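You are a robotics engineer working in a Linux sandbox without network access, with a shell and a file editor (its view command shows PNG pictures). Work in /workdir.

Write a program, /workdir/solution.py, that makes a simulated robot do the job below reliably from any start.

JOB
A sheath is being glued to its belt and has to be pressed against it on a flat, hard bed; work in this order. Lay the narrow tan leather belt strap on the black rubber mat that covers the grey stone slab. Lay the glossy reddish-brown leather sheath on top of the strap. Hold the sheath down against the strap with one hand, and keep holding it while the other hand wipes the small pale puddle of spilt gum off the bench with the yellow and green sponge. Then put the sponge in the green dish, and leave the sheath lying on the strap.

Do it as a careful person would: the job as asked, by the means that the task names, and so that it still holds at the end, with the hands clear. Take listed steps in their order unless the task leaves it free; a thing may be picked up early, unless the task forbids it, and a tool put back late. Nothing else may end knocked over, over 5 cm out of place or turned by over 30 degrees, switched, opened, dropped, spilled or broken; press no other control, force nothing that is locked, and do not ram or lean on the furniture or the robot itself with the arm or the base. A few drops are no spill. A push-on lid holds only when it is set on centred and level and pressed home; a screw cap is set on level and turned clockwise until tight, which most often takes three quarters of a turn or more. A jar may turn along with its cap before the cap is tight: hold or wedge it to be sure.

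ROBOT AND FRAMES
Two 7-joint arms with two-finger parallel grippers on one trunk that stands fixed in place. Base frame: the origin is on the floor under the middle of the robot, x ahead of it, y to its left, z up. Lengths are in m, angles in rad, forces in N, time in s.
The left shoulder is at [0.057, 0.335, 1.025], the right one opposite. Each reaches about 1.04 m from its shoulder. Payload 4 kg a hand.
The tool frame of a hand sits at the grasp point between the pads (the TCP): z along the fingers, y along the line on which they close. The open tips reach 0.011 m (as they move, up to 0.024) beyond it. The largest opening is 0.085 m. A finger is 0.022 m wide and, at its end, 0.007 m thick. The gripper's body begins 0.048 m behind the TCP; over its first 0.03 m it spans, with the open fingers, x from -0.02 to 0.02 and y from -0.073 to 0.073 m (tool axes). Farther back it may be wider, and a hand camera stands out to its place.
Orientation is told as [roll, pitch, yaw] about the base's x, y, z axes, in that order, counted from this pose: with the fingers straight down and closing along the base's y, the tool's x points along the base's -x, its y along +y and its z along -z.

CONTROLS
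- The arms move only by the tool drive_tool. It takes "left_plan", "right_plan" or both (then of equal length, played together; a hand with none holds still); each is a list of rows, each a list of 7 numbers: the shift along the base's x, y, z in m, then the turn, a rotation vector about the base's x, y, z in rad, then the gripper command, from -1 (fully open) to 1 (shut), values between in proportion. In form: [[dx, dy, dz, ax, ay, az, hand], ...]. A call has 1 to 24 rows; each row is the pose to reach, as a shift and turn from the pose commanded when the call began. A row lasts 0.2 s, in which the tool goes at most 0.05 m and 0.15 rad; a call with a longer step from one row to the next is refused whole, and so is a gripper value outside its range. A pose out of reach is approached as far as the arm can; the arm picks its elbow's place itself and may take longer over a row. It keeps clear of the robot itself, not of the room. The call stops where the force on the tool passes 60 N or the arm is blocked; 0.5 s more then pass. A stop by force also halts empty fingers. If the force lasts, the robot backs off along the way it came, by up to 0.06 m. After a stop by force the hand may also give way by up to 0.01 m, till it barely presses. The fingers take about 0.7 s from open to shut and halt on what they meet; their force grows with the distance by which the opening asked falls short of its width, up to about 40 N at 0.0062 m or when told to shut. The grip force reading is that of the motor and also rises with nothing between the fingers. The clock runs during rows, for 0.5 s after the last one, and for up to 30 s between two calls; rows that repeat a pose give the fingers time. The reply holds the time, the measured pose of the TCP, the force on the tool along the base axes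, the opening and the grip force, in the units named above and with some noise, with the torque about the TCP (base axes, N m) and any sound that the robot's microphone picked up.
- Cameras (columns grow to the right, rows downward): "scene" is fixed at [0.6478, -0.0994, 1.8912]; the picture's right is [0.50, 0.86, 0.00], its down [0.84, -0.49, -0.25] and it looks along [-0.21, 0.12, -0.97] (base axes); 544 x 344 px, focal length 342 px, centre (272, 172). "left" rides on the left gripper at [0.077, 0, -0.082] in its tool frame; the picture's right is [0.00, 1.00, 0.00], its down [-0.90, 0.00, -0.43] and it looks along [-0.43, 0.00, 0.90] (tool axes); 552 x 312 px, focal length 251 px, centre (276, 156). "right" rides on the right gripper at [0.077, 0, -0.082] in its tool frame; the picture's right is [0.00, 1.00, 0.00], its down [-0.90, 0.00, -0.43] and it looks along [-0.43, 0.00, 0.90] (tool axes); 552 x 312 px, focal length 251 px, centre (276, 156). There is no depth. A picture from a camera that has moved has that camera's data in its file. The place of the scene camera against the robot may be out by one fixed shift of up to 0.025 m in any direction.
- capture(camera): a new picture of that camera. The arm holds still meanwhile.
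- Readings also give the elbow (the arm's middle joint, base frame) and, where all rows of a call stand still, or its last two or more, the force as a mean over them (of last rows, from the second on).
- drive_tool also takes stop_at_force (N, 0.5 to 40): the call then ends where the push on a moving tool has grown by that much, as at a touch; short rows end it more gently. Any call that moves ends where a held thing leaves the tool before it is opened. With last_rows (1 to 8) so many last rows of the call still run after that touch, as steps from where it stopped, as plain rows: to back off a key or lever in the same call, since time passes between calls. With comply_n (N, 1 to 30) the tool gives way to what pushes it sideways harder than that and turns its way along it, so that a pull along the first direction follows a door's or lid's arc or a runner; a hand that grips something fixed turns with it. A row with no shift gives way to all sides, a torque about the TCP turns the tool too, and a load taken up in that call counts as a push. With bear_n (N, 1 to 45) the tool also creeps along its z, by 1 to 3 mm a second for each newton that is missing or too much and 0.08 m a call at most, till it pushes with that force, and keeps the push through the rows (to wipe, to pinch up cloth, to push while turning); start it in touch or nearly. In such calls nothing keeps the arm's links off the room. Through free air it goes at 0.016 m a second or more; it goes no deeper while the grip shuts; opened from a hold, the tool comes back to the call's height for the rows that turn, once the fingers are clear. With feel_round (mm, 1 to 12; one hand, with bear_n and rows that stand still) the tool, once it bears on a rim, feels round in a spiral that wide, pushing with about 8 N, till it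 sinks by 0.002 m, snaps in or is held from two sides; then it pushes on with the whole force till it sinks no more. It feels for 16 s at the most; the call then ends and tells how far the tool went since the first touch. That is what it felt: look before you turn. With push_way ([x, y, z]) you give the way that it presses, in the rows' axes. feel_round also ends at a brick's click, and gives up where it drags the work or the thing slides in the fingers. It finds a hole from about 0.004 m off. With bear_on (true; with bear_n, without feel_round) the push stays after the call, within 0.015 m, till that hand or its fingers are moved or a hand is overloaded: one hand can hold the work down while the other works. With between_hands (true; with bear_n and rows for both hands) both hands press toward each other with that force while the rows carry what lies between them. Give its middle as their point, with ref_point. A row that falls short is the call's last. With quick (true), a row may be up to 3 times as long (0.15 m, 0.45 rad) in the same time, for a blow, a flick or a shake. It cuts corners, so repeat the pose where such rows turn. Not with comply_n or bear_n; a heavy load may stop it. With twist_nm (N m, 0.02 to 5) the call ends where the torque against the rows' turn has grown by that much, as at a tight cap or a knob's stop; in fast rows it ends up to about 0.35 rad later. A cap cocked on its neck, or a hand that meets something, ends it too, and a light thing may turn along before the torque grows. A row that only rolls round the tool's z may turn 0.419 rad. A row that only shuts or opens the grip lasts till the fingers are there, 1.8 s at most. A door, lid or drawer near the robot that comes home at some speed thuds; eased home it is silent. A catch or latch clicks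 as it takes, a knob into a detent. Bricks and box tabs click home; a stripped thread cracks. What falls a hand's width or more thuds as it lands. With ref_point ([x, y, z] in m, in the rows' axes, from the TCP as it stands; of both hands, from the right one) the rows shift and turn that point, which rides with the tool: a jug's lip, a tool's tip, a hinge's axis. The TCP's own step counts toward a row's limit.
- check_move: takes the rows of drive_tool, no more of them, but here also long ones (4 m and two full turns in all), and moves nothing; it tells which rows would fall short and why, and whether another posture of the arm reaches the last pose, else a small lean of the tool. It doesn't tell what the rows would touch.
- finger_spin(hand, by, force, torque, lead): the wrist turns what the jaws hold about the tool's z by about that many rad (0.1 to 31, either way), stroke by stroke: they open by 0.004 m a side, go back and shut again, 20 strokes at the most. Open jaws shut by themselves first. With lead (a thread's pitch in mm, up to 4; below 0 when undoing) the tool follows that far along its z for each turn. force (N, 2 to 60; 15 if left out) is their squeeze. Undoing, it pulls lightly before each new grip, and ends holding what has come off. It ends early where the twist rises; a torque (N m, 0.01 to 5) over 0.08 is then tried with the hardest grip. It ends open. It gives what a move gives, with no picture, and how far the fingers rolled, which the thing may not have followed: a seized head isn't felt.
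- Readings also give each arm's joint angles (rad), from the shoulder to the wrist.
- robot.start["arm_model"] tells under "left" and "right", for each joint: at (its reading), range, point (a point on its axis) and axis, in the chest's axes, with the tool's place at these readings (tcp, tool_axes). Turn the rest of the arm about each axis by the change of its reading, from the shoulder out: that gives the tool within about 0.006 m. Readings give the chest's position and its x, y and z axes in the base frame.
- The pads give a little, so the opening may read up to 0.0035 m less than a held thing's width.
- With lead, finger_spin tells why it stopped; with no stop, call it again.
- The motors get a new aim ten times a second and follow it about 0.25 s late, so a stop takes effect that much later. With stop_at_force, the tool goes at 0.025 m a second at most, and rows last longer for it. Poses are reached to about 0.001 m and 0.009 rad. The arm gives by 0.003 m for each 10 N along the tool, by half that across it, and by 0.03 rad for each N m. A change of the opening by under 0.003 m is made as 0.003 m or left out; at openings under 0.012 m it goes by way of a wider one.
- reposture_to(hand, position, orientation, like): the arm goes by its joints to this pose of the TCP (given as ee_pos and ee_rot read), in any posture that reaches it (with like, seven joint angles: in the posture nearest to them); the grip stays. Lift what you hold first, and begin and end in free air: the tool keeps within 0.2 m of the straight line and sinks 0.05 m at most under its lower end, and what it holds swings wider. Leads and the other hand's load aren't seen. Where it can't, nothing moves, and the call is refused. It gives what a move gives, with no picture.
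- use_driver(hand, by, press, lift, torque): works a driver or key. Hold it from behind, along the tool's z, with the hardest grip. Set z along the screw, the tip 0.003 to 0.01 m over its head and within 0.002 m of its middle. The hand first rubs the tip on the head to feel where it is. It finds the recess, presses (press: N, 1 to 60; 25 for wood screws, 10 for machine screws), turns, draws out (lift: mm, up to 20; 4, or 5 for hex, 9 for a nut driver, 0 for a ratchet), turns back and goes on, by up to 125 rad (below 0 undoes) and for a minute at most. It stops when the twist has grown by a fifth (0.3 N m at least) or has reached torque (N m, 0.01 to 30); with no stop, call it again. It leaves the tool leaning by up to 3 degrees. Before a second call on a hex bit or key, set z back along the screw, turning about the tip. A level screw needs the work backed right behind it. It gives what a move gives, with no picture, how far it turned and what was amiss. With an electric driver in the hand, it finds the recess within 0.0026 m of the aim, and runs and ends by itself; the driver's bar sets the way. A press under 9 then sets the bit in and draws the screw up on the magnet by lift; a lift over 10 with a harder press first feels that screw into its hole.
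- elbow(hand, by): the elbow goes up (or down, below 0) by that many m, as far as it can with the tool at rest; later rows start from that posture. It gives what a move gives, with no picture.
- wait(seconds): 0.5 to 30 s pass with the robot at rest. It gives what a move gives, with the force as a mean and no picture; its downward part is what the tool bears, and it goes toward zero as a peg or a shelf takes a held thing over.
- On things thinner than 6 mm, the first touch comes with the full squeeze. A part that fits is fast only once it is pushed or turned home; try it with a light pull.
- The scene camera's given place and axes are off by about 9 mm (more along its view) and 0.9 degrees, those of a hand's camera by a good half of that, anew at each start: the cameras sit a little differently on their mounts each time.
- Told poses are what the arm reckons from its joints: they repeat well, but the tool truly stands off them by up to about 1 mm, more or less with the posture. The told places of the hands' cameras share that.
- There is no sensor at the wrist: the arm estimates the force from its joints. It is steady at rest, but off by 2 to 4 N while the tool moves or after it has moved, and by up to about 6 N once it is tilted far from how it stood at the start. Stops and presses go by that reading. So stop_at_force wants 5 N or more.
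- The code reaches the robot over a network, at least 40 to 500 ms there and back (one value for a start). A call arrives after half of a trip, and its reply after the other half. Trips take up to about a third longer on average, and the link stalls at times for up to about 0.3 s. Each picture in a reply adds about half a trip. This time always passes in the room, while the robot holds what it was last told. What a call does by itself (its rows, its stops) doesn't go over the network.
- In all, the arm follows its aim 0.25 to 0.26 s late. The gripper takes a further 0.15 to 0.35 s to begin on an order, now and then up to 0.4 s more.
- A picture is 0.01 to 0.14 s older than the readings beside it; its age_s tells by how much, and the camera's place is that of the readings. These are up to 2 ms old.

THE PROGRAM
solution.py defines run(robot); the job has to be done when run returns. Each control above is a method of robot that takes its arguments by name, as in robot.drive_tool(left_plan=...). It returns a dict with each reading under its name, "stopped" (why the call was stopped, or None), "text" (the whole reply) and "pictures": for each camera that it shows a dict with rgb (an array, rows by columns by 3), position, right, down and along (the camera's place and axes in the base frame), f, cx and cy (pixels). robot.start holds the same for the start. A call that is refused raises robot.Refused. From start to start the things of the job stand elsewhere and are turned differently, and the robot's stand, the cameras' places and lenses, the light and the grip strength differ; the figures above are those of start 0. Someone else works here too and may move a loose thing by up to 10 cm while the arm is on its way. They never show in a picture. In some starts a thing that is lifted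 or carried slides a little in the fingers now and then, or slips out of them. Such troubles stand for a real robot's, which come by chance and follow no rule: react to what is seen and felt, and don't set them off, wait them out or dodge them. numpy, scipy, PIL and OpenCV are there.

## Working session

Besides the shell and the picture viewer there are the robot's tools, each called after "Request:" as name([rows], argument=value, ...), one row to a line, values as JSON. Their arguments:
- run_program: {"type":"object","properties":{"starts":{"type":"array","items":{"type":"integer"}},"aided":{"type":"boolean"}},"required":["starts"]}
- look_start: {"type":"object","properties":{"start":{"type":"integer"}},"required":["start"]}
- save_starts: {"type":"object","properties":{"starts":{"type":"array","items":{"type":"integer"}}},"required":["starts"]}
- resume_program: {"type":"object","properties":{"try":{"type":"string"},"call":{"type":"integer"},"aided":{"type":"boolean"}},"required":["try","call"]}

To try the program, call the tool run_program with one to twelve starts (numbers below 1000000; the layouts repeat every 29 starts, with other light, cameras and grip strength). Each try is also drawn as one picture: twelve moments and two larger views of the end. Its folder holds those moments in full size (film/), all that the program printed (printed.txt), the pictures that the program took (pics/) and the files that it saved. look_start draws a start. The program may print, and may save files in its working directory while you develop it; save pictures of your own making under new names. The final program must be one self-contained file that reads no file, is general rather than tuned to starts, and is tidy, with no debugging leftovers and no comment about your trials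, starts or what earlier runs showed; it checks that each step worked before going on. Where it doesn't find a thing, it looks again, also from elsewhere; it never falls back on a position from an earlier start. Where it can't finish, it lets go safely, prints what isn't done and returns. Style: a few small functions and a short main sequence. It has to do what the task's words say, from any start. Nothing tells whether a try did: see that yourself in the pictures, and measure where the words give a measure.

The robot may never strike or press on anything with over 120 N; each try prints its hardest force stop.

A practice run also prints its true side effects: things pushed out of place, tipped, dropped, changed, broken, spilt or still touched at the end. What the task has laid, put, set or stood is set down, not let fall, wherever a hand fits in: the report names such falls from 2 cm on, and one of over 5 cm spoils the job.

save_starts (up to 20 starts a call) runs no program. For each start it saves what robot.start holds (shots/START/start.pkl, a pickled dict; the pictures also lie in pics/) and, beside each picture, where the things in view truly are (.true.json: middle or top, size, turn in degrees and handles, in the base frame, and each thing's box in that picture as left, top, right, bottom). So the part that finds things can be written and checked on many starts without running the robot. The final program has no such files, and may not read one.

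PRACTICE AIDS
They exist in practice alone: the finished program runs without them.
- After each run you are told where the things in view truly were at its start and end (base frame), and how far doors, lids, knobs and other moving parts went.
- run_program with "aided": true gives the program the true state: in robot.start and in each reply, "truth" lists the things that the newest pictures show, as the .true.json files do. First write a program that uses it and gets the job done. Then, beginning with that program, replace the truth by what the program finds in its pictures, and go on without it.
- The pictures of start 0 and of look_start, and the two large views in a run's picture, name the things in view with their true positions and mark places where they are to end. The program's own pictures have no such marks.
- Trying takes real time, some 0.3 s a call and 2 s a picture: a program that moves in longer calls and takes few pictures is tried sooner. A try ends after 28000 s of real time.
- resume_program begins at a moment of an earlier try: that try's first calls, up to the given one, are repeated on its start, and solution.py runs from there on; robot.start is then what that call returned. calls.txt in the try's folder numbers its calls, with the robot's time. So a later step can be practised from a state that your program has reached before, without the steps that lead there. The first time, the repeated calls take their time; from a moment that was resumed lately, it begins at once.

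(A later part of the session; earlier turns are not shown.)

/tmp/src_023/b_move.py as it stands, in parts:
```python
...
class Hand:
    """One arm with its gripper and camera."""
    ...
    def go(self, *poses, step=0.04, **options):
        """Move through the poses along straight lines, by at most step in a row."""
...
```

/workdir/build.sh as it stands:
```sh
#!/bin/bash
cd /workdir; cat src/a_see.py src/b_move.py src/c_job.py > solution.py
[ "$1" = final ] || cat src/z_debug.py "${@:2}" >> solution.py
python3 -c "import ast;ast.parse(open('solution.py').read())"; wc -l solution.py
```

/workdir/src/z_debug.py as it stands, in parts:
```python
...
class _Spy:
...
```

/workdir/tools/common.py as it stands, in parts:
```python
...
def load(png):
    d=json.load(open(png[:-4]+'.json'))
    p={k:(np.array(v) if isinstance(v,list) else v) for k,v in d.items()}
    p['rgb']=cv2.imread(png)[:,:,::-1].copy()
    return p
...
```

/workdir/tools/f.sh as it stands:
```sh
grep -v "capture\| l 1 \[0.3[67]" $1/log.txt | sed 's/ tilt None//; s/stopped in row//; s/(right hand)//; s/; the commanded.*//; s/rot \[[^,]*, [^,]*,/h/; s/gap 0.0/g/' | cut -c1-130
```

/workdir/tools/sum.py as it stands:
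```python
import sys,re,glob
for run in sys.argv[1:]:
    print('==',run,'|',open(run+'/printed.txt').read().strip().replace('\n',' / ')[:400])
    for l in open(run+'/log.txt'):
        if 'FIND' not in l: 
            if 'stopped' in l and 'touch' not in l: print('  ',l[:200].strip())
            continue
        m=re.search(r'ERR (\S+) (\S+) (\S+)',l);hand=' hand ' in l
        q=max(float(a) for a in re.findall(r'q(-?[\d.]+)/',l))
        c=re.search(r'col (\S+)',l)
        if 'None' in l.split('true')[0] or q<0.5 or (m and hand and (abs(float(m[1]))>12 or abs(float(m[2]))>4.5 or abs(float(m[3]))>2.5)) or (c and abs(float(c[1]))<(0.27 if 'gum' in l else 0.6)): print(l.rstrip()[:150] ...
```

Request:
run_program(starts=[203,204,205,206,207,208,209,210,211,212,213,214])

```text
start 203: the program ran to its end; ended at 164 s after 92 calls; force stops 0; side effects: none; picture: runs/026_start203/film.png
truly, at the start (base frame, m): leather strap middle [0.528, 0.109, 0.912], turned 5.0 degrees; pounding mat middle [0.622, -0.235, 0.948], turned -179.0 degrees; russet sheath middle [0.56, 0.18, 0.919], turned 180.0 degrees; sponge middle [0.651, 0.005, 0.926]; green dish middle [0.499, 0.32, 0.922], turned 81.0 degrees; pack of chalk middle [0.665, -0.139, 0.963], turned 175.0 degrees; granite slab middle [0.625, -0.23, 0.927], turned 180.0 degrees; pack of tracing film middle [0.685, -0.132, 0.955], turned -178.0 degrees
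truly, at the end (base frame, m): pounding mat middle [0.622, -0.235, 0.948], turned -179.0 degrees; russet sheath middle [0.596, -0.255, 0.964], turned -179.0 degrees; sponge middle [0.499, 0.316, 0.936]; green dish middle [0.499, 0.32, 0.922], turned 81.0 degrees; granite slab middle [0.625, -0.23, 0.927], turned 180.0 degrees; press ram middle [0.59, -0.535, 1.123], slid to 0.0 (shut 0.0, open 0.023); pack of chalk middle [0.665, -0.139, 0.963], turned 175.0 degrees; pack of tracing film middle [0.685, -0.132, 0.955], turned -178.0 degrees; glue bottle middle [0.711, 0.434, 0.929], turned -171.0 degrees; yellow note middle [0.676, 0.651, 0.911], its own corners [[0.698, 0.706, 0.91], [0.617, 0.663, 0.911], [0.653, 0.596, 0.91], [0.734, 0.639, 0.91]], 100% lying open; long sheath middle [0.17, 0.785, 0.921], turned -169.0 degrees
truly, parts that move: press ram slides from 0 (shut) to 23 (open) mm: 0 at the start, 0 to 0 on the way, 0 at the end; lace box lid turns from 0 (shut) to 140 (open) degrees: -0 at the start, -0 to -0 on the way, -0 at the end

start 204: the program ran to its end; ended at 149 s after 92 calls; force stops 0; side effects: none; picture: runs/026_start204/film.png
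truly, at the start (base frame, m): leather strap middle [0.559, 0.06, 0.912], turned -180.0 degrees; pounding mat middle [0.622, -0.285, 0.948], turned -179.0 degrees; russet sheath middle [0.499, 0.118, 0.919], turned -177.0 degrees; sponge middle [0.626, -0.013, 0.926]; green dish middle [0.473, 0.259, 0.922], turned 123.0 degrees; pack of chalk middle [0.665, -0.189, 0.963], turned 175.0 degrees; granite slab middle [0.625, -0.28, 0.927], turned -180.0 degrees; pack of tracing film middle [0.685, -0.182, 0.955], turned -178.0 degrees
truly, at the end (base frame, m): pounding mat middle [0.622, -0.285, 0.948], turned -179.0 degrees; russet sheath middle [0.619, -0.297, 0.964], turned -180.0 degrees; sponge middle [0.56, 0.231, 0.936]; green dish middle [0.561, 0.234, 0.922], turned 123.0 degrees; granite slab middle [0.625, -0.28, 0.927], turned 180.0 degrees; pack of chalk middle [0.665, -0.189, 0.963], turned 175.0 degrees; pack of tracing film middle [0.685, -0.182, 0.955], turned -178.0 degrees; press ram middle [0.59, -0.585, 1.123], slid to 0.0 (shut 0.0, open 0.023); yellow note middle [0.675, 0.601, 0.911], its own corners [[0.698, 0.656, 0.91], [0.617, 0.613, 0.911], [0.652, 0.546, 0.91], [0.734, 0.589, 0.91]], 100% lying open; glue bottle middle [0.71, 0.384, 0.929], turned -171.0 degrees
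truly, parts that move: press ram slides from 0 (shut) to 23 (open) mm: 0 at the start, 0 to 0 on the way, 0 at the end

start 205: the program ran to its end; ended at 152 s after 92 calls; force stops 0; side effects: none; picture: runs/026_start205/film.png
truly, at the start (base frame, m): leather strap middle [0.609, 0.11, 0.912], turned 180.0 degrees; pounding mat middle [0.672, -0.235, 0.948], turned -179.0 degrees; russet sheath middle [0.61, 0.18, 0.919], turned 180.0 degrees; sponge middle [0.684, 0.01, 0.926]; green dish middle [0.587, 0.332, 0.922], turned -17.0 degrees; pack of chalk middle [0.715, -0.139, 0.963], turned 175.0 degrees; granite slab middle [0.675, -0.23, 0.927], turned 180.0 degrees; pack of tracing film middle [0.735, -0.132, 0.955], turned -178.0 degrees
truly, at the end (base frame, m): pounding mat middle [0.672, -0.235, 0.948], turned -179.0 degrees; russet sheath middle [0.67, -0.256, 0.964], turned -180.0 degrees; sponge middle [0.588, 0.33, 0.936]; green dish middle [0.587, 0.332, 0.922], turned -17.0 degrees; granite slab middle [0.675, -0.23, 0.927], turned 180.0 degrees; press ram middle [0.64, -0.535, 1.123], slid to 0.0 (shut 0.0, open 0.023); pack of chalk middle [0.715, -0.139, 0.963], turned 175.0 degrees; pack of tracing film middle [0.735, -0.132, 0.955], turned -178.0 degrees
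truly, parts that move: press ram slides from 0 (shut) to 23 (open) mm: 0 at the start, 0 to 0 on the way, 0 at the end; lace box lid turns from 0 (shut) to 140 (open) degrees: -0 at the start, -0 to -0 on the way, -0 at the end

start 206: the program ran to its end; ended at 198 s after 92 calls; force stops 0; side effects: none; picture: runs/026_start206/film.png
truly, at the start (base frame, m): leather strap middle [0.559, 0.01, 0.912], turned 180.0 degrees; pounding mat middle [0.622, -0.335, 0.948], turned -179.0 degrees; russet sheath middle [0.56, 0.08, 0.919], turned 180.0 degrees; sponge middle [0.656, -0.113, 0.926]; green dish middle [0.544, 0.266, 0.922], turned -125.0 degrees; glue bottle middle [0.711, 0.334, 0.929], turned -171.0 degrees; bag of blue beads middle [0.78, 0.159, 0.93]; pack of chalk middle [0.665, -0.239, 0.963], turned 175.0 degrees; granite slab middle [0.625, -0.33, 0.927], turned 180.0 degrees; pack of tracing film middle [0.685, -0.232, 0.955], turned -178.0 degrees; conditioner jar middle [0.817, 0.058, 0.937], turned 166.0 degrees
truly, at the end (base frame, m): pounding mat middle [0.622, -0.335, 0.948], turned -179.0 degrees; russet sheath middle [0.616, -0.347, 0.964], turned -179.0 degrees; sponge middle [0.546, 0.263, 0.936]; green dish middle [0.544, 0.266, 0.922], turned -125.0 degrees; granite slab middle [0.625, -0.33, 0.927], turned 180.0 degrees; pack of chalk middle [0.665, -0.239, 0.963], turned 175.0 degrees; pack of tracing film middle [0.685, -0.232, 0.955], turned -178.0 degrees; yellow note middle [0.675, 0.551, 0.911], its own corners [[0.698, 0.606, 0.91], [0.617, 0.563, 0.911], [0.653, 0.496, 0.91], [0.734, 0.539, 0.91]], 100% lying open; glue bottle middle [0.711, 0.334, 0.929], turned -171.0 degrees

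start 207: the program ran to its end; ended at 64 s after 42 calls; force stops 0; side effects: none; picture: runs/026_start207/film.png
truly, at the start (base frame, m): leather strap middle [0.559, 0.01, 0.912], turned 180.0 degrees; pounding mat middle [0.622, -0.335, 0.948], turned -179.0 degrees; russet sheath middle [0.56, 0.08, 0.919], turned 180.0 degrees; sponge middle [0.677, -0.087, 0.926]; green dish middle [0.477, 0.266, 0.922], turned -143.0 degrees; pack of chalk middle [0.665, -0.239, 0.963], turned 175.0 degrees; granite slab middle [0.625, -0.33, 0.927], turned 180.0 degrees; pack of tracing film middle [0.685, -0.232, 0.955], turned -178.0 degrees
truly, at the end (base frame, m): leather strap middle [0.559, 0.01, 0.912], turned 180.0 degrees; pounding mat middle [0.622, -0.335, 0.948], turned -179.0 degrees; russet sheath middle [0.56, 0.08, 0.919], turned 180.0 degrees; sponge middle [0.677, -0.087, 0.926]; green dish middle [0.477, 0.266, 0.922], turned -143.0 degrees; yellow note middle [0.246, 0.63, 0.92], its own corners [[0.295, 0.66, 0.91], [0.195, 0.657, 0.91], [0.197, 0.599, 0.91], [0.297, 0.602, 0.91]], 87% lying open; granite slab middle [0.625, -0.33, 0.927], turned 180.0 degrees; pack of chalk middle [0.665, -0.239, 0.963], turned 175.0 degrees; pack of tracing film middle [0.685, -0.232, 0.955], turned -178.0 degrees; yellow note middle [0.675, 0.551, 0.911], its own corners [[0.698, 0.606, 0.91], [0.617, 0.563, 0.911], [0.653, 0.496, 0.91], [0.734, 0.539, 0.91]], 100% lying open; glue bottle middle [0.711, 0.334, 0.929], turned -171.0 degrees
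truly, parts that move: press ram slides from 0 (shut) to 23 (open) mm: 0 at the start, 0 to 0 on the way, 0 at the end
trying again: the right hand has fallen short
trying again: the right hand has fallen short
trying again: the right hand has fallen short
trying again: the right hand has fallen short
trying again: the right hand has fallen short
trying again: the right hand has fallen short
trying again: the right hand has fallen short
trying again: the right hand has fallen short
trying again: the right hand has fallen short
trying again: the right hand has fallen short
trying again: the right hand has fallen short
trying again: the right hand has fallen short
stopped, as too many tries have failed; not done: lay the strap on the mat, lay the sheath on the strap, hold the sheath down, wipe up the gum, put the sponge in the dish, leave the sheath on the strap

start 208: the program ran to its end; ended at 145 s after 90 calls; force stops 0; side effects: none; picture: runs/026_start208/film.png
truly, at the start (base frame, m): leather strap middle [0.559, 0.06, 0.912], turned 180.0 degrees; pounding mat middle [0.622, -0.285, 0.948], turned -179.0 degrees; russet sheath middle [0.56, 0.13, 0.919], turned 180.0 degrees; sponge middle [0.685, -0.039, 0.926]; green dish middle [0.499, 0.242, 0.922], turned -94.0 degrees; pack of chalk middle [0.665, -0.189, 0.963], turned 175.0 degrees; pack of tracing film middle [0.685, -0.182, 0.955], turned -178.0 degrees; granite slab middle [0.625, -0.28, 0.927], turned 180.0 degrees; glue bottle middle [0.711, 0.384, 0.929], turned -171.0 degrees; bag of red beads middle [0.794, -0.032, 0.926]; orange cap middle [0.852, -0.26, 1.047], turned -165.0 degrees; bag of blue beads middle [0.78, 0.209, 0.93]
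truly, at the end (base frame, m): pounding mat middle [0.623, -0.285, 0.948], turned -179.0 degrees; russet sheath middle [0.617, -0.301, 0.964], turned -180.0 degrees; sponge middle [0.499, 0.239, 0.936]; green dish middle [0.499, 0.242, 0.922], turned -94.0 degrees; yellow note middle [0.246, 0.68, 0.92], its own corners [[0.295, 0.71, 0.91], [0.195, 0.707, 0.91], [0.197, 0.649, 0.91], [0.297, 0.652, 0.91]], 87% lying open; granite slab middle [0.625, -0.28, 0.927], turned 180.0 degrees; pack of chalk middle [0.666, -0.189, 0.963], turned 175.0 degrees; pack of tracing film middle [0.686, -0.182, 0.955], turned -178.0 degrees; press ram middle [0.59, -0.585, 1.123], slid to 0.0 (shut 0.0, open 0.023); long sheath middle [0.17, 0.735, 0.921], turned -169.0 degrees; yellow note middle [0.676, 0.601, 0.911], its own corners [[0.698, 0.656, 0.91], [0.617, 0.613, 0.911], [0.653, 0.546, 0.91], [0.734, 0.589, 0.91]], 100% lying open; glue bottle middle [0.711, 0.384, 0.929], turned -171.0 degrees
truly, parts that move: press ram slides from 0 (shut) to 23 (open) mm: 0 at the start, 0 to 0 on the way, 0 at the end; press lever turns from 0 (shut) to 26 (open) degrees: -0 at the start, -0 to -0 on the way, -0 at the end

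start 209: the program ran to its end; ended at 346 s after 225 calls; force stops 0; side effects: none; picture: runs/026_start209/film.png
truly, at the start (base frame, m): leather strap middle [0.559, 0.06, 0.912], turned 180.0 degrees; pounding mat middle [0.622, -0.285, 0.948], turned -179.0 degrees; russet sheath middle [0.56, 0.13, 0.919], turned 180.0 degrees; sponge middle [0.615, -0.037, 0.926]; green dish middle [0.573, 0.439, 0.922], turned -89.0 degrees; glue bottle middle [0.711, 0.384, 0.929], turned -171.0 degrees; bag of blue beads middle [0.78, 0.209, 0.93]; pack of chalk middle [0.665, -0.189, 0.963], turned 175.0 degrees; granite slab middle [0.625, -0.28, 0.927], turned 180.0 degrees; pack of tracing film middle [0.685, -0.182, 0.955], turned -178.0 degrees; conditioner jar middle [0.817, 0.108, 0.937], turned 166.0 degrees
truly, at the end (base frame, m): pounding mat middle [0.622, -0.285, 0.948], turned -179.0 degrees; russet sheath middle [0.619, -0.302, 0.964], turned -180.0 degrees; sponge middle [0.573, 0.436, 0.936]; green dish middle [0.573, 0.439, 0.922], turned -89.0 degrees; yellow note middle [0.246, 0.68, 0.92], its own corners [[0.295, 0.71, 0.91], [0.195, 0.707, 0.91], [0.197, 0.649, 0.91], [0.297, 0.652, 0.91]], 87% lying open; granite slab middle [0.625, -0.28, 0.927], turned 180.0 degrees; pack of chalk middle [0.665, -0.189, 0.963], turned 175.0 degrees; leg cord middle [0.347, 0.754, 0.912]; pack of tracing film middle [0.685, -0.182, 0.955], turned -178.0 degrees; press ram middle [0.59, -0.585, 1.123], slid to 0.0 (shut 0.0, open 0.023); long sheath middle [0.17, 0.735, 0.921], turned -169.0 degrees; yellow note middle [0.676, 0.601, 0.911], its own corners [[0.698, 0.656, 0.91], [0.617, 0.613, 0.911], [0.653, 0.546, 0.91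], [0.734, 0.589, 0.91]], 100% lying open; glue bottle middle [0.711, 0.384, 0.929], turned -171.0 degrees
truly, parts that move: press ram slides from 0 (shut) to 23 (open) mm: 0 at the start, 0 to 0 on the way, 0 at the end
trying again: the strap has been moved
trying again: stopped in row 2 (right hand): the held thing left the tool; the commanded pose is now the measured one
trying again: the fingers have missed the strap
trying again: the strap has slipped from the fingers
trying again: the strap has slipped from the fingers
trying again: the strap has slipped from the fingers
trying again: the fingers have missed the strap
trying again: the sheath has slipped from the fingers
trying again: the sheath has slipped from the fingers

start 210: the program ran to its end; ended at 162 s after 91 calls; force stops 0; side effects: none; picture: runs/026_start210/film.png
truly, at the start (base frame, m): leather strap middle [0.559, 0.06, 0.912], turned 180.0 degrees; pounding mat middle [0.622, -0.285, 0.948], turned -179.0 degrees; russet sheath middle [0.588, 0.168, 0.919], turned 174.0 degrees; sponge middle [0.668, -0.019, 0.926]; green dish middle [0.53, 0.376, 0.922], turned 24.0 degrees; pack of chalk middle [0.665, -0.189, 0.963], turned 175.0 degrees; granite slab middle [0.625, -0.28, 0.927], turned 180.0 degrees; pack of tracing film middle [0.685, -0.182, 0.955], turned -178.0 degrees; glue bottle middle [0.711, 0.384, 0.929], turned -171.0 degrees; bag of blue beads middle [0.78, 0.209, 0.93]; orange cap middle [0.852, -0.26, 1.047], turned -165.0 degrees
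truly, at the end (base frame, m): pounding mat middle [0.622, -0.285, 0.948], turned -179.0 degrees; russet sheath middle [0.619, -0.307, 0.964], turned 180.0 degrees; sponge middle [0.531, 0.373, 0.936]; green dish middle [0.53, 0.376, 0.922], turned 24.0 degrees; granite slab middle [0.625, -0.28, 0.927], turned 180.0 degrees; pack of chalk middle [0.665, -0.189, 0.963], turned 175.0 degrees; pack of tracing film middle [0.685, -0.182, 0.955], turned -178.0 degrees; yellow note middle [0.676, 0.601, 0.911], its own corners [[0.698, 0.656, 0.91], [0.617, 0.613, 0.911], [0.653, 0.546, 0.91], [0.734, 0.589, 0.91]], 100% lying open; glue bottle middle [0.711, 0.384, 0.929], turned -171.0 degrees

start 211: the program ran to its end; ended at 171 s after 104 calls; force stops 0; side effects: none; picture: runs/026_start211/film.png
truly, at the start (base frame, m): leather strap middle [0.559, 0.01, 0.912], turned 180.0 degrees; pounding mat middle [0.622, -0.335, 0.948], turned -179.0 degrees; russet sheath middle [0.56, 0.08, 0.919], turned 180.0 degrees; sponge middle [0.681, -0.079, 0.926]; green dish middle [0.48, 0.353, 0.922], turned -23.0 degrees; pack of chalk middle [0.665, -0.239, 0.963], turned 175.0 degrees; granite slab middle [0.625, -0.33, 0.927], turned 180.0 degrees; pack of tracing film middle [0.685, -0.232, 0.955], turned -178.0 degrees; glue bottle middle [0.711, 0.334, 0.929], turned -171.0 degrees; bag of blue beads middle [0.78, 0.159, 0.93]
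truly, at the end (base frame, m): pounding mat middle [0.622, -0.335, 0.948], turned -179.0 degrees; russet sheath middle [0.614, -0.357, 0.964], turned -180.0 degrees; sponge middle [0.481, 0.352, 0.937]; green dish middle [0.48, 0.353, 0.922], turned -23.0 degrees; yellow note middle [0.246, 0.63, 0.92], its own corners [[0.295, 0.66, 0.91], [0.195, 0.657, 0.91], [0.197, 0.599, 0.91], [0.297, 0.602, 0.91]], 87% lying open; granite slab middle [0.625, -0.33, 0.927], turned 180.0 degrees; pack of chalk middle [0.665, -0.239, 0.963], turned 175.0 degrees; pack of tracing film middle [0.685, -0.232, 0.955], turned -178.0 degrees; long sheath middle [0.17, 0.685, 0.921], turned -169.0 degrees; leg cord middle [0.47, 0.762, 0.912]; yellow note middle [0.675, 0.551, 0.911], its own corners [[0.698, 0.606, 0.91], [0.617, 0.563, 0.911], [0.653, 0.496, 0.91], [0.734, 0.539, 0.91]], 100% lying open; nylon sheath middle [0.412, 0.847, 0.921], turned -88.0 degrees; press ram middle [0.59, -0.635, 1.123], slid to 0.0 (shut 0.0, open 0.023); glue bottle middle [0.711, 0.334, 0.929], turned -171.0 degrees
truly, parts that move: press ram slides from 0 (shut) to 23 (open) mm: 0 at the start, 0 to 0 on the way, 0 at the end; lace box lid turns from 0 (shut) to 140 (open) degrees: -0 at the start, -0 to -0 on the way, -0 at the end
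trying again: the strap has slipped from the fingers

start 212: the program ran to its end; ended at 155 s after 91 calls; force stops 0; side effects: none; picture: runs/026_start212/film.png
truly, at the start (base frame, m): leather strap middle [0.559, 0.06, 0.912], turned 180.0 degrees; pounding mat middle [0.622, -0.285, 0.948], turned -179.0 degrees; russet sheath middle [0.56, 0.13, 0.919], turned 180.0 degrees; sponge middle [0.651, -0.067, 0.926]; green dish middle [0.482, 0.371, 0.922], turned -59.0 degrees; glue bottle middle [0.711, 0.384, 0.929], turned -171.0 degrees; pack of chalk middle [0.665, -0.189, 0.963], turned 175.0 degrees; bag of blue beads middle [0.78, 0.209, 0.93]; granite slab middle [0.625, -0.28, 0.927], turned 180.0 degrees; pack of tracing film middle [0.685, -0.182, 0.955], turned -178.0 degrees; conditioner jar middle [0.817, 0.108, 0.937], turned 166.0 degrees
truly, at the end (base frame, m): pounding mat middle [0.623, -0.285, 0.948], turned -179.0 degrees; russet sheath middle [0.616, -0.304, 0.964], turned -179.0 degrees; sponge middle [0.482, 0.368, 0.936]; green dish middle [0.482, 0.371, 0.922], turned -59.0 degrees; granite slab middle [0.625, -0.28, 0.927], turned 180.0 degrees; pack of chalk middle [0.666, -0.189, 0.963], turned 175.0 degrees; leg cord middle [0.347, 0.754, 0.912]; pack of tracing film middle [0.686, -0.182, 0.955], turned -178.0 degrees; press ram middle [0.59, -0.585, 1.123], slid to 0.0 (shut 0.0, open 0.023); long sheath middle [0.17, 0.735, 0.921], turned -169.0 degrees; yellow note middle [0.676, 0.601, 0.911], its own corners [[0.698, 0.656, 0.91], [0.617, 0.613, 0.911], [0.653, 0.546, 0.91], [0.734, 0.589, 0.91]], 100% lying open; glue bottle middle [0.711, 0.384, 0.929], turned -171.0 degrees
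truly, parts that move: press ram slides from 0 (shut) to 23 (open) mm: 0 at the start, 0 to 0 on the way, 0 at the end; press lever turns from 0 (shut) to 26 (open) degrees: -0 at the start, -0 to -0 on the way, -0 at the end; lace box lid turns from 0 (shut) to 140 (open) degrees: -0 at the start, -0 to -0 on the way, -0 at the end

start 213: the program ran to its end; ended at 203 s after 111 calls; force stops 0; side effects: none; picture: runs/026_start213/film.png
truly, at the start (base frame, m): leather strap middle [0.555, 0.063, 0.912], turned -7.0 degrees; pounding mat middle [0.622, -0.285, 0.948], turned -179.0 degrees; russet sheath middle [0.56, 0.13, 0.919], turned 180.0 degrees; sponge middle [0.689, -0.04, 0.926]; green dish middle [0.49, 0.437, 0.922], turned 157.0 degrees; pack of chalk middle [0.665, -0.189, 0.963], turned 175.0 degrees; pack of tracing film middle [0.685, -0.182, 0.955], turned -178.0 degrees; granite slab middle [0.625, -0.28, 0.927], turned 180.0 degrees; glue bottle middle [0.711, 0.384, 0.929], turned -171.0 degrees
truly, at the end (base frame, m): pounding mat middle [0.622, -0.285, 0.948], turned -179.0 degrees; russet sheath middle [0.617, -0.298, 0.964], turned -180.0 degrees; sponge middle [0.49, 0.433, 0.936]; green dish middle [0.49, 0.437, 0.922], turned 157.0 degrees; yellow note middle [0.246, 0.68, 0.92], its own corners [[0.295, 0.71, 0.91], [0.195, 0.707, 0.91], [0.197, 0.649, 0.91], [0.297, 0.652, 0.91]], 87% lying open; granite slab middle [0.625, -0.28, 0.927], turned 180.0 degrees; pack of chalk middle [0.665, -0.189, 0.963], turned 175.0 degrees; leg cord middle [0.347, 0.754, 0.912]; pack of tracing film middle [0.685, -0.182, 0.955], turned -178.0 degrees; press ram middle [0.59, -0.585, 1.123], slid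 to 0.0 (shut 0.0, open 0.023); long sheath middle [0.17, 0.735, 0.921], turned -169.0 degrees; yellow note middle [0.676, 0.601, 0.911], its own corners [[0.698, 0.656, 0.91], [0.617, 0.613, 0.911], [0.653, 0.546, 0.91], [0.734, 0.589, 0.91]], 100% lying open; glue bottle middle [0.711, 0.384, 0.929], turned -171.0 degrees
truly, parts that move: press ram slides from 0 (shut) to 23 (open) mm: 0 at the start, 0 to 0 on the way, 0 at the end; lace box lid turns from 0 (shut) to 140 (open) degrees: -0 at the start, -0 to -0 on the way, -0 at the end
trying again: the sheath has slipped from the fingers

start 214: the program ran to its end; ended at 157 s after 90 calls; force stops 0; side effects: none; picture: runs/026_start214/film.png
truly, at the start (base frame, m): leather strap middle [0.549, 0.104, 0.912], turned -4.0 degrees; pounding mat middle [0.622, -0.235, 0.948], turned -179.0 degrees; russet sheath middle [0.552, 0.172, 0.919], turned 3.0 degrees; sponge middle [0.654, -0.025, 0.926]; green dish middle [0.521, 0.43, 0.922], turned 153.0 degrees; pack of chalk middle [0.665, -0.139, 0.963], turned 175.0 degrees; granite slab middle [0.625, -0.23, 0.927], turned 180.0 degrees; pack of tracing film middle [0.685, -0.132, 0.955], turned -178.0 degrees
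truly, at the end (base frame, m): leather strap middle [0.615, -0.251, 0.953], turned 1.0 degrees; pounding mat middle [0.623, -0.235, 0.948], turned -179.0 degrees; russet sheath middle [0.608, -0.252, 0.964], turned 0.0 degrees; sponge middle [0.523, 0.427, 0.936]; green dish middle [0.521, 0.43, 0.922], turned 153.0 degrees; granite slab middle [0.625, -0.23, 0.927], turned 180.0 degrees; pack of chalk middle [0.666, -0.139, 0.963], turned 175.0 degrees; pack of tracing film middle [0.686, -0.132, 0.955], turned -178.0 degrees; glue bottle middle [0.711, 0.434, 0.929], turned -171.0 degrees; yellow note middle [0.676, 0.651, 0.911], its own corners [[0.698, 0.706, 0.91], [0.617, 0.663, 0.911], [0.653, 0.596, 0.91], [0.734, 0.639, 0.91]], 100% lying open
truly, parts that move: press ram slides from 0 (shut) to 23 (open) mm: 0 at the start, 0 to 0 on the way, 0 at the end
```

```bash
cd /workdir; bash tools/f.sh runs/026_start207 | head -30; python3 tools/sum.py runs/026_start2{03,04,05,06,08,09,10,11,12,13,14} | cut -c1-170; grep -h GUMLEFT runs/026_*/log.txt
```

```text
1 t5 l 22 [0.3667, 0.4416, 1.1597] h 2.77] F [-1.6, -2.1, -1.4] g851 0.1  
2 t7 l 3 [0.3702, 0.4805, 1.1599] h 3.14] F [-3.4, -2.6, -1.6] g851 0.1  
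   FIND slab scene [ 0.602 -0.346] -0 0.910 q0.96/0.88 
4 t13 r 22 [0.5189, -0.3216, 1.1882] h -2.48] F [1.0, 0.9, -1.7] g851 0.0  
5 t15 r 6 [0.5528, -0.346, 1.1897] h 3.14] F [1.9, 0.8, -0.4] g851 0.0  
   FIND slab hand [ 0.636 -0.334] -0 0.910 q0.98/0.76 
   FIND strap scene [ 0.545 -0.005] -1 0.910 q0.86/1.00 q-0.02/0.32 
8 t21 r 9 [0.5, -0.0332, 1.1091] h 3.12] F [1.5, -0.4, 0.9] g851 0.1  
   FIND strap scene [ 0.55  -0.005] -1 0.910 q0.71/1.00 q-0.04/0.31 
11 t24 r 1 [0.5008, -0.032, 1.1084] h 3.11] F [2.0, -0.2, 0.8] g851 0.1  
   FIND strap scene [ 0.55  -0.005] -1 0.910 q0.72/1.00 q-0.02/0.31 
14 t28 r 1 [0.5018, -0.0319, 1.1094] h 3.11] F [1.7, -0.2, 0.2] g851 0.2  
   FIND strap scene [ 0.55  -0.005] -1 0.910 q0.72/1.00 q-0.03/0.31 
17 t32 r 1 [0.5008, -0.03, 1.1081] h 3.11] F [2.9, -0.2, 0.6] g851 0.0  
   FIND strap scene [ 0.55  -0.005] -1 0.910 q0.72/1.00 q-0.00/0.31 
20 t36 r 1 [0.5018, -0.0299, 1.1085] h 3.11] F [2.6, 0.8, 0.9] g851 0.2  
   FIND strap scene [ 0.55  -0.005] -1 0.910 q0.72/1.00 q-0.04/0.32 
23 t39 r 1 [0.502, -0.029, 1.1084] h 3.11] F [2.6, 0.7, 0.9] g851 0.1  
   FIND strap scene [ 0.55  -0.005] -1 0.910 q0.71/1.00 q-0.04/0.31 
26 t43 r 1 [0.502, -0.0281, 1.1083] h 3.11] F [2.9, 0.1, 0.4] g851 0.1  
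   FIND strap scene [ 0.55  -0.005] -1 0.910 q0.70/1.00 q-0.05/0.32 
29 t47 r 1 [0.5025, -0.0276, 1.1081] h 3.1] F [2.8, -0.1, -0.1] g851 0.1  
   FIND strap hand [0.562 0.008] -1 0.910 q0.85/1.00 q0.16/0.30 
31 t49 r 5 [0.504, -0.0278, 1.1071] h 3.1] F [1.5, 0.8, 0.7] g44 0.0  
33 t53 r 1 [0.5051, -0.0268, 1.1071] h 3.1] F [1.2, -0.2, 0.7] g851 0.0  
35 t55 r 1 [0.5051, -0.0267, 1.1071] h 3.1] F [1.0, -0.2, 0.9] g851 0.1  
37 t57 r 1 [0.5051, -0.0268, 1.1071] h 3.1] F [0.9, -0.3, 0.9] g851 0.1  
39 t59 r 1 [0.5051, -0.0268, 1.1071] h 3.1] F [1.0, -0.4, 1.0] g851 0.0  
42 t64 r 7 [0.3698, -0.2505, 1.1609] h 3.14] F [1.8, 2.2, -1.6] g851 0.1  
== runs/026_start203 | 
== runs/026_start204 | 
== runs/026_start205 | 
== runs/026_start206 | 
== runs/026_start208 | 
== runs/026_start209 | trying again: the strap has been moved / trying again: stopped in row 2 (right hand): the held thing left the tool; the commanded pose is now the m
   28 t44 r 2 [0.6194, 0.057, 0.9373] rot [-0.0, 0.07, 3.13] F [-0.4, -0.4, 3.1] gap 0.0 28.3  stopped in row 2 (right hand): the held thing left the tool; the commanded 
   58 t86 r 4 [0.5629, 0.0566, 1.0001] rot [0.0, 0.0, -3.13] F [0.4, 0.2, 1.8] gap 0.0 28.9  stopped in row 4 (right hand): the held thing left the tool; the commanded po
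   85 t125 r 21 [0.5638, -0.0122, 1.0002] rot [0.0, 0.03, -1.75] F [0.9, 0.0, 1.4] gap 0.0 28.6  stopped in row 9 (right hand): the held thing left the tool; the commande
   137 t209 r 13 [0.5919, -0.3563, 0.9992] rot [-0.0, 0.08, -2.51] F [0.4, -0.8, 1.8] gap 0.0056 2.0  stopped in row 8 (right hand): the held thing left the tool; the com
   FIND sheath hand None q0.00/-0.00 q0.00/-0.00
   157 t239 r 3 [0.6146, -0.3025, 0.9987] rot [0.0, -0.0, -3.14] F [0.3, 0.0, 2.5] gap 0.0333 0.1  stopped in row 3 (right hand): the held thing left the tool; the comman
== runs/026_start210 | 
== runs/026_start211 | trying again: the strap has slipped from the fingers
   17 t30 r 4 [0.5619, 0.009, 1.0003] rot [0.0, -0.0, 3.13] F [0.9, 1.3, -2.1] gap 0.0 32.9  stopped in row 4 (right hand): the held thing left the tool; the commanded po
== runs/026_start212 | 
== runs/026_start213 | trying again: the sheath has slipped from the fingers
   42 t85 r 12 [0.6188, -0.2979, 0.9842] rot [0.0, 0.08, 3.13] F [-3.8, 0.6, 2.8] gap 0.0283 25.7  stopped in row 7 (right hand): the held thing left the tool; the comman
   FIND sheath hand None q-0.00/0.00 q0.00/-0.00
== runs/026_start214 | 
   GUMLEFT None min -0.16
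   GUMLEFT None min -0.17
   GUMLEFT None min -0.17
   GUMLEFT None min -0.17
   GUMLEFT None min -0.17
   GUMLEFT None min -0.17
   GUMLEFT None min -0.17
   GUMLEFT None min -0.17
   GUMLEFT None min -0.17
   GUMLEFT None min -0.17
   GUMLEFT None min -0.17
```

View /workdir/runs/026_start207/film.png

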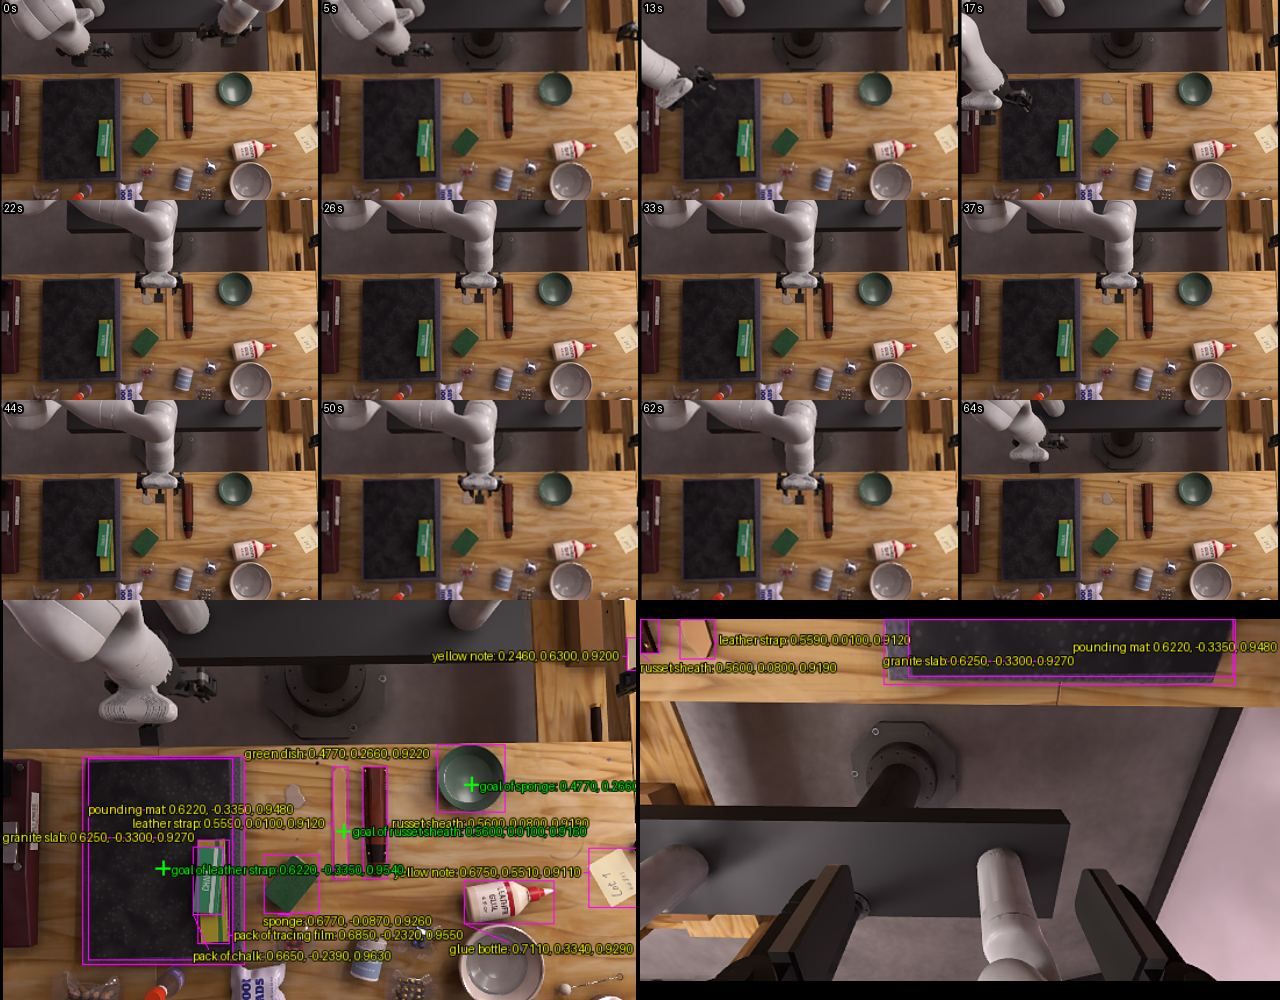

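```bash
cd /workdir && cat > src/x_short.py <<'EOF'
def run(robot):
    print(robot.start['text'][:1500])
    s=_Spy(robot);pics={}
    for c in ('left','right'): r=s.capture(camera=c);pics[c]=r['pictures'][c]
    s.start=dict(robot.start);s.start.update(r);s.start['pictures']=pics
    R=dict(s.start);h=Hand(s,'right',R)
    try: h.go(np.array([0.5,-0.005,1.1,-0.02,0.42,0]))
    except Retry as e: print(e)
    print(R['text'][:1500])
    print(robot.check_move(right_plan=[[0.06,0.04,-0.1,0,0,0,-1]])['text'])
    r=robot.elbow(hand='right',by=0.1);R.update(r);print(r['text'][:1200])
    try: h.go(np.array([0.5,-0.005,1.1,-0.02,0.42,0]))
    except Retry as e: print(e)
    print(R['text'][:1500])
EOF
./build.sh dev src/x_short.py
```

```text
826 solution.py
```

Request:
resume_program(try="026_start207", call=8)

```text
start 207: the program ran to its end; ended at 26 s after 6 calls; force stops 0; side effects: none; picture: runs/027_start207/film.png
truly, at the start (base frame, m): leather strap middle [0.559, 0.01, 0.912], turned 180.0 degrees; pounding mat middle [0.622, -0.335, 0.948], turned -179.0 degrees; russet sheath middle [0.56, 0.08, 0.919], turned 180.0 degrees; sponge middle [0.677, -0.087, 0.926]; green dish middle [0.477, 0.266, 0.922], turned -143.0 degrees; pack of chalk middle [0.665, -0.239, 0.963], turned 175.0 degrees; granite slab middle [0.625, -0.33, 0.927], turned 180.0 degrees; pack of tracing film middle [0.685, -0.232, 0.955], turned -178.0 degrees
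truly, at the end (base frame, m): leather strap middle [0.559, 0.01, 0.912], turned 180.0 degrees; pounding mat middle [0.622, -0.335, 0.948], turned -179.0 degrees; russet sheath middle [0.56, 0.08, 0.919], turned 180.0 degrees; sponge middle [0.677, -0.087, 0.926]; green dish middle [0.477, 0.266, 0.922], turned -143.0 degrees; pack of chalk middle [0.665, -0.239, 0.963], turned 175.0 degrees; yellow note middle [0.246, 0.63, 0.92], its own corners [[0.295, 0.66, 0.91], [0.195, 0.657, 0.91], [0.197, 0.599, 0.91], [0.297, 0.602, 0.91]], 87% lying open; pack of tracing film middle [0.685, -0.232, 0.955], turned -178.0 degrees; leg cord middle [0.347, 0.704, 0.912]; bag of red beads middle [0.794, -0.082, 0.926]; granite slab middle [0.625, -0.33, 0.927], turned 180.0 degrees; conditioner jar middle [0.817, 0.058, 0.937], turned 166.0 degrees; long sheath middle [0.17, 0.685, 0.921], turned -169.0 degrees; bag of blue beads middle [0.78, 0.159, 0.93]; leg cord middle [0.47, 0.762, 0.912]; yellow note middle [0.675, 0.551, 0.911], its own corners [[0.698, 0.606, 0.91], [0.617, 0.563, 0.911], [0.653, 0.496, 0.91], [0.734, 0.539, 0.91]], 100% lying open
ht_ee_rot: [-0.012, 0.429, 3.112]
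right_contact_force: [2.5, -0.9, -0.1]
right_ft_torque: [0.25, 0.35, 0.26]
right_finger_gap: 0.0851
right_grasp_force: 0.0
right_joint angles: [3.058, -0.688, 1.578, 1.431, 1.114, 1.59, -1.393]
right_elbow: [0.3219, -0.34, 1.3538]
right hand out of reach, approached as far as the arm can: row 1 (row 1: joint 1 at its end (1 is at the shoulder); short by 0.028 m and 0.017 rad)
right joints allow a turn about the tool's z of: [1.745, -4.363]
chest position: [0.0002, 0.0, 1.0249]
chest axes: [[1.0, 0.0, 0.0], [0.0, 1.0, 0.0], [0.0, 0.0, 1.0]]
right hand would fall short: row 1 (row 1: joint 1 at its end (1 is at the shoulder); short by 0.12 m and 0.0 rad; another posture of the arm reaches the last pose)
time_s: 25.1
left_ee_pos: [0.3703, 0.4806, 1.16]
left_ee_rot: [0.002, -0.004, 3.136]
left_contact_force: [-1.9, -1.7, 0.0]
left_ft_torque: [0.19, -0.32, 0.16]
left_finger_gap: 0.0851
left_grasp_force: 0.1
left_joint angles: [-0.312, 0.073, 0.159, 1.417, -0.012, 1.655, 0.476]
left_elbow: [0.0891, 0.345, 1.4438]
right_ee_pos: [0.5007, -0.0317, 1.1092]
right_ee_rot: [-0.012, 0.429, 3.114]
right_contact_force: [2.3, -0.3, -0.8]
right_ft_torque: [0.09, 0.39, 0.12]
right_finger_gap: 0.0851
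right_grasp_force: 0.1
right_joint angles: [3.058, -0.658, 1.623, 1.431, 1.077, 1.557, -1.374]
right_elbow: [0.3119, -0.3391, 1.3619]
right hand out of reach, approached as far as the arm can: row 1
chest position: [0.0002, 0.0, 1.0249]
chest axes: [[1.0, 0.0, 0.0], [0.0, 1.0, 0.0], [0.0, 0.0, 1.0]]
the right hand has fallen short
time_s: 26.2
left_ee_pos: [0.3703, 0.4806, 1.16]
left_ee_rot: [0.002, -0.004, 3.136]
left_contact_force: [-1.6, -2.1, 0.1]
left_ft_torque: [0.21, -0.32, 0.22]
left_finger_gap: 0.0851
left_grasp_force: 0.0
left_joint angles: [-0.312, 0.073, 0.159, 1.417, -0.012, 1.655, 0.476]
left_elbow: [0.0891, 0.345, 1.4438]
right_ee_pos: [0.5008, -0.0319, 1.108]
right_ee_rot: [-0.012, 0.429, 3.114]
right_contact_force: [3.2, -0.7, -1.0]
right_ft_torque: [0.15, 0.34, 0.19]
right_finger_gap: 0.0851
right_grasp_force: 0.0
right_joint angles: [3.06, -0.628, 1.669, 1.433, 1.042, 1.52, -1.354]
right_elbow: [0.302, -0.337, 1.3689]
right hand out of reach, approached as far as the arm can: row 1 (row 1: joint 1 at its end (1 is at the shoulder); short by 0.027 m and 0.017 rad)
right joints allow a turn about the tool's z of: [1.745, -4.363]
chest position: [0.0002, 0.0, 1.0249]
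chest axes: [[1.0, 0.0, 0.0], [0.0, 1.0, 0.0], [0.0, 0.0, 1.0]]
```

```bash
cd /workdir && python3 - <<'EOF'
import pickle,os,numpy as np
for s in sorted(os.listdir('shots'),key=int):
    d=pickle.load(open(f'shots/{s}/start.pkl','rb'))
    print(s,d['left_ee_pos'],d['left_joint angles'],'|',d['right_ee_pos'],d['right_joint angles'])
for side in ('left','right'):
    print(d['arm_model'][side])
EOF
cat runs/026_start207/pics/*right.json | head -30; head -12 runs/026_start207/calls.txt
```

```text
0 [0.407, 0.2132, 1.1352] [-0.525, 0.267, -1.124, 1.417, 0.239, 1.604, 2.567] | [0.3684, -0.0776, 1.1325] [0.679, 0.202, -0.007, 1.353, 0.002, 1.588, 2.456]
1 [0.4186, 0.1909, 1.1483] [-0.065, 0.211, -0.564, 1.328, 0.113, 1.637, 2.66] | [0.3631, -0.0999, 1.2013] [0.607, 0.18, -0.051, 1.161, 0.01, 1.801, 2.484]
2 [0.4169, 0.1929, 1.155] [-0.016, 0.197, -0.489, 1.314, 0.091, 1.655, 2.686] | [0.3681, -0.0774, 1.1399] [0.681, 0.202, -0.003, 1.33, 0.0, 1.611, 2.457]
3 [0.3514, 0.1366, 1.1867] [0.461, 0.098, -0.141, 1.306, 0.016, 1.738, 2.539] | [0.3422, -0.1565, 1.1838] [0.567, 0.049, 0.019, 1.368, 0.0, 1.724, 2.595]
4 [0.4159, 0.1969, 1.1618] [-0.363, 0.281, -1.005, 1.29, 0.237, 1.695, 2.546] | [0.413, -0.2025, 1.1266] [-0.497, 0.325, -1.183, 1.415, 0.3, 1.599, 2.482]
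5 [0.3305, 0.18, 1.2043] [0.517, 0.005, 0.014, 1.347, 0.0, 1.789, 2.639] | [0.3469, -0.145, 1.2066] [0.506, 0.087, -0.072, 1.253, 0.007, 1.803, 2.566]
6 [0.4071, 0.2141, 1.1475] [-0.11, 0.155, -0.522, 1.386, 0.077, 1.621, 2.738] | [0.4222, -0.1828, 1.1057] [-0.389, 0.358, -1.117, 1.435, 0.319, 1.546, 2.431]
7 [0.3955, 0.2348, 1.1833] [-0.269, 0.129, -0.642, 1.307, 0.079, 1.73, 2.784] | [0.3567, -0.1192, 1.1575] [0.621, 0.12, 0.009, 1.372, -0.002, 1.649, 2.529]
8 [0.4392, 0.1356, 1.1372] [0.105, 0.316, -0.545, 1.234, 0.161, 1.634, 2.525] | [0.3538, -0.1282, 1.1757] [0.574, 0.108, -0.03, 1.328, 0.003, 1.705, 2.539]
9 [0.4095, 0.209, 1.1609] [-0.415, 0.244, -0.998, 1.323, 0.208, 1.679, 2.597] | [0.3437, -0.1528, 1.1893] [0.55, 0.059, -0.005, 1.339, 0.0, 1.744, 2.587]
10 [0.4242, 0.1754, 1.106] [-0.26, 0.309, -0.918, 1.422, 0.244, 1.529, 2.499] | [0.4215, -0.1838, 1.1553] [-0.014, 0.222, -0.527, 1.288, 0.113, 1.662, 2.648]
11 [0.3322, 0.1766, 1.225] [0.501, 0.026, -0.009, 1.258, 0.0, 1.859, 2.634] | [0.3629, -0.0995, 1.1802] [0.62, 0.171, -0.037, 1.241, 0.009, 1.731, 2.485]
12 [0.4153, 0.1971, 1.1641] [-0.007, 0.188, -0.464, 1.292, 0.084, 1.681, 2.698] | [0.4239, -0.1789, 1.1064] [-0.279, 0.305, -0.927, 1.428, 0.243, 1.527, 2.505]
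13 [0.3846, 0.2519, 1.1364] [2.142, -0.45, 1.34, 1.55, 0.442, 1.688, 2.37] | [0.4374, -0.1425, 1.106] [0.016, 0.319, -0.639, 1.347, 0.188, 1.534, 2.505]
14 [0.3186, 0.2011, 1.1981] [0.468, -0.047, 0.009, 1.417, 0.002, 1.77, 2.683] | [0.3602, -0.1089, 1.1894] [0.621, 0.154, -0.014, 1.23, 0.002, 1.759, 2.506]
15 [0.4178, 0.1914, 1.106] [-0.394, 0.309, -1.045, 1.456, 0.265, 1.527, 2.501] | [0.3638, -0.0961, 1.1372] [0.635, 0.166, -0.023, 1.382, 0.005, 1.593, 2.484]
16 [0.3158, 0.2052, 1.2283] [1.841, -0.194, 1.107, 1.337, 0.18, 1.885, 2.452] | [0.3599, -0.1062, 1.1778] [0.62, 0.154, -0.021, 1.269, 0.002, 1.723, 2.503]
17 [0.3844, 0.2525, 1.132] [2.072, -0.346, 1.424, 1.567, 0.344, 1.621, 2.505] | [0.4332, -0.1538, 1.1367] [0.079, 0.276, -0.51, 1.281, 0.134, 1.618, 2.574]
18 [0.4009, 0.2258, 1.1395] [-0.454, 0.18, -0.913, 1.433, 0.143, 1.595, 2.695] | [0.3709, -0.0636, 1.1603] [0.648, 0.236, -0.08, 1.223, 0.019, 1.684, 2.417]
19 [0.3655, 0.2793, 1.1876] [-0.995, 0.447, -1.833, 1.382, 0.45, 1.852, 2.41] | [0.3676, -0.0822, 1.1471] [0.653, 0.195, -0.03, 1.316, 0.005, 1.632, 2.459]
20 [0.3994, 0.227, 1.1724] [2.323, -0.401, 1.499, 1.375, 0.412, 1.78, 2.403] | [0.3625, -0.1016, 1.1903] [0.627, 0.169, -0.023, 1.21, 0.005, 1.761, 2.494]
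21 [0.3781, 0.2615, 1.172] [2.093, -0.419, 1.302, 1.454, 0.415, 1.785, 2.423] | [0.3598, -0.1098, 1.1663] [0.614, 0.143, -0.017, 1.319, 0.002, 1.681, 2.508]
22 [0.3469, 0.1453, 1.207] [0.548, 0.086, -0.023, 1.251, 0.002, 1.806, 2.571] | [0.3509, -0.1354, 1.1601] [0.531, 0.091, -0.061, 1.398, 0.003, 1.655, 2.548]
23 [0.3223, 0.1945, 1.2135] [0.894, -0.037, 0.401, 1.354, 0.016, 1.82, 2.651] | [0.4312, -0.1603, 1.1056] [-0.054, 0.29, -0.668, 1.389, 0.178, 1.524, 2.539]
24 [0.4011, 0.2247, 1.168] [2.334, -0.412, 1.499, 1.386, 0.421, 1.77, 2.388] | [0.3679, -0.0802, 1.1566] [0.67, 0.199, -0.01, 1.279, 0.002, 1.663, 2.459]
25 [0.3237, 0.1917, 1.2256] [0.55, -0.01, 0.072, 1.293, 0.0, 1.859, 2.663] | [0.3549, -0.1241, 1.2013] [0.574, 0.129, -0.038, 1.222, 0.005, 1.792, 2.529]
26 [0.348, 0.1445, 1.2034] [0.393, 0.091, -0.202, 1.26, 0.019, 1.791, 2.552] | [0.3645, -0.0926, 1.1947] [0.634, 0.19, -0.033, 1.169, 0.007, 1.784, 2.477]
27 [0.4201, 0.1884, 1.1061] [-0.428, 0.353, -1.147, 1.447, 0.321, 1.545, 2.44] | [0.4226, -0.1808, 1.1061] [-0.288, 0.302, -0.93, 1.433, 0.241, 1.525, 2.51]
28 [0.3413, 0.1581, 1.2054] [0.483, 0.058, -0.066, 1.29, 0.003, 1.796, 2.594] | [0.3567, -0.1192, 1.2023] [0.597, 0.138, -0.023, 1.208, 0.003, 1.796, 2.524]
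{'at': [0.48433, 0.0569, -0.0658, 1.28927, 0.00401, 1.79594, 2.59408], 'range': [[-3.05433, 3.05433], [-2.19911, 2.19911], [-3.05433, 3.05433], [0.03491, 2.53073], [-3.05433, 3.05433], [-2.04204, 2.04204], [-3.05433, 3.05433]], 'point': [[0.06, 0.33, -0.1284], [0.0625, 0.3348, 0.0], [0.0761, 0.3348, 0.21], [0.0833, 0.3238, 0.4201], [0.2533, 0.2123, 0.4666], [0.3413, 0.1583, 0.4902], [0.3412, 0.1582, 0.3227]], 'axis': [[0.0, 0.0, -1.0], [0.4656, 0.885, 0.0], [0.0504, -0.0265, 0.9984], [0.5226, 0.8526, -0.0037], [0.8316, -0.5088, 0.2228], [0.5218, 0.8531, 0.0002], [-0.0003, 0.0005, -1.0]], 'slides': [False, False, False, False, False, False, False], 'tcp': [0.3411, 0.1583, 0.1807], 'tool_axes': [[-1.0, 0.0015, 0.0003], [0.0015, 1.0, 0.0005], [-0.0003, 0.0005, -1.0]]}
{'at': [0.59638, 0.13823, -0.02199, 1.20777, 0.00279, 1.79559, 2.5241], 'range': [[-3.05433, 3.05433], [-2.19911, 2.19911], [-3.05433, 3.05433], [0.03491, 2.53073], [-3.05433, 3.05433], [-2.04204, 2.04204], [-3.05433, 3.05433]], 'point': [[0.06, -0.33, -0.1284], [0.063, -0.3344, 0.0], [0.0906, -0.3234, 0.2084], [0.1109, -0.302, 0.4168], [0.2728, -0.1792, 0.4633], [0.357, -0.1192, 0.4869], [0.3568, -0.1191, 0.3194]], 'axis': [[0.0, 0.0, 1.0], [-0.5616, 0.8274, 0.0], [-0.114, -0.0774, -0.9905], [-0.5794, 0.815, 0.003], [-0.7949, -0.5643, -0.2229], [-0.5789, 0.8154, 0.0003], [0.0002, -0.0002, 1.0]], 'slides': [False, False, False, False, False, False, False], 'tcp': [0.3568, -0.119, 0.1774], 'tool_axes': [[-1.0, 0.0002, 0.0002], [0.0002, 1.0, 0.0002], [-0.0002, 0.0002, -1.0]]}
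{"position": [0.3191, -0.2331, 1.2599], "right": [0.0002, 1.0, 0.0004], "down": [0.9014, -0.0004, 0.4329], "along": [0.4329, 0.0003, -0.9014], "f": 250.6, "cx": 276.0, "cy": 156.0, "age_s": 0.113}{"position": [0.5895, -0.3457, 1.2955], "right": [-0.0022, -1.0, -0.0018], "down": [-0.9996, 0.0021, 0.0278], "along": [-0.0278, 0.0018, -0.9996], "f": 250.6, "cx": 276.0, "cy": 156.0, "age_s": 0.104}{"position": [0.5378, -0.0312, 1.2141], "right": [-0.0267, -0.9993, -0.0264], "down": [-0.9996, 0.0263, 0.0146], "along": [-0.0139, 0.0268, -0.9996], "f": 250.6, "cx": 276.0, "cy": 156.0, "age_s": 0.088}1 5.3 s drive_tool
2 6.8 s drive_tool
3 7.2 s capture
4 13.1 s drive_tool
5 15.2 s drive_tool
6 15.7 s capture
7 16.5 s capture
8 20.7 s drive_tool
9 21.8 s drive_tool
10 22.3 s capture
11 24.5 s drive_tool
12 25.6 s drive_tool
```

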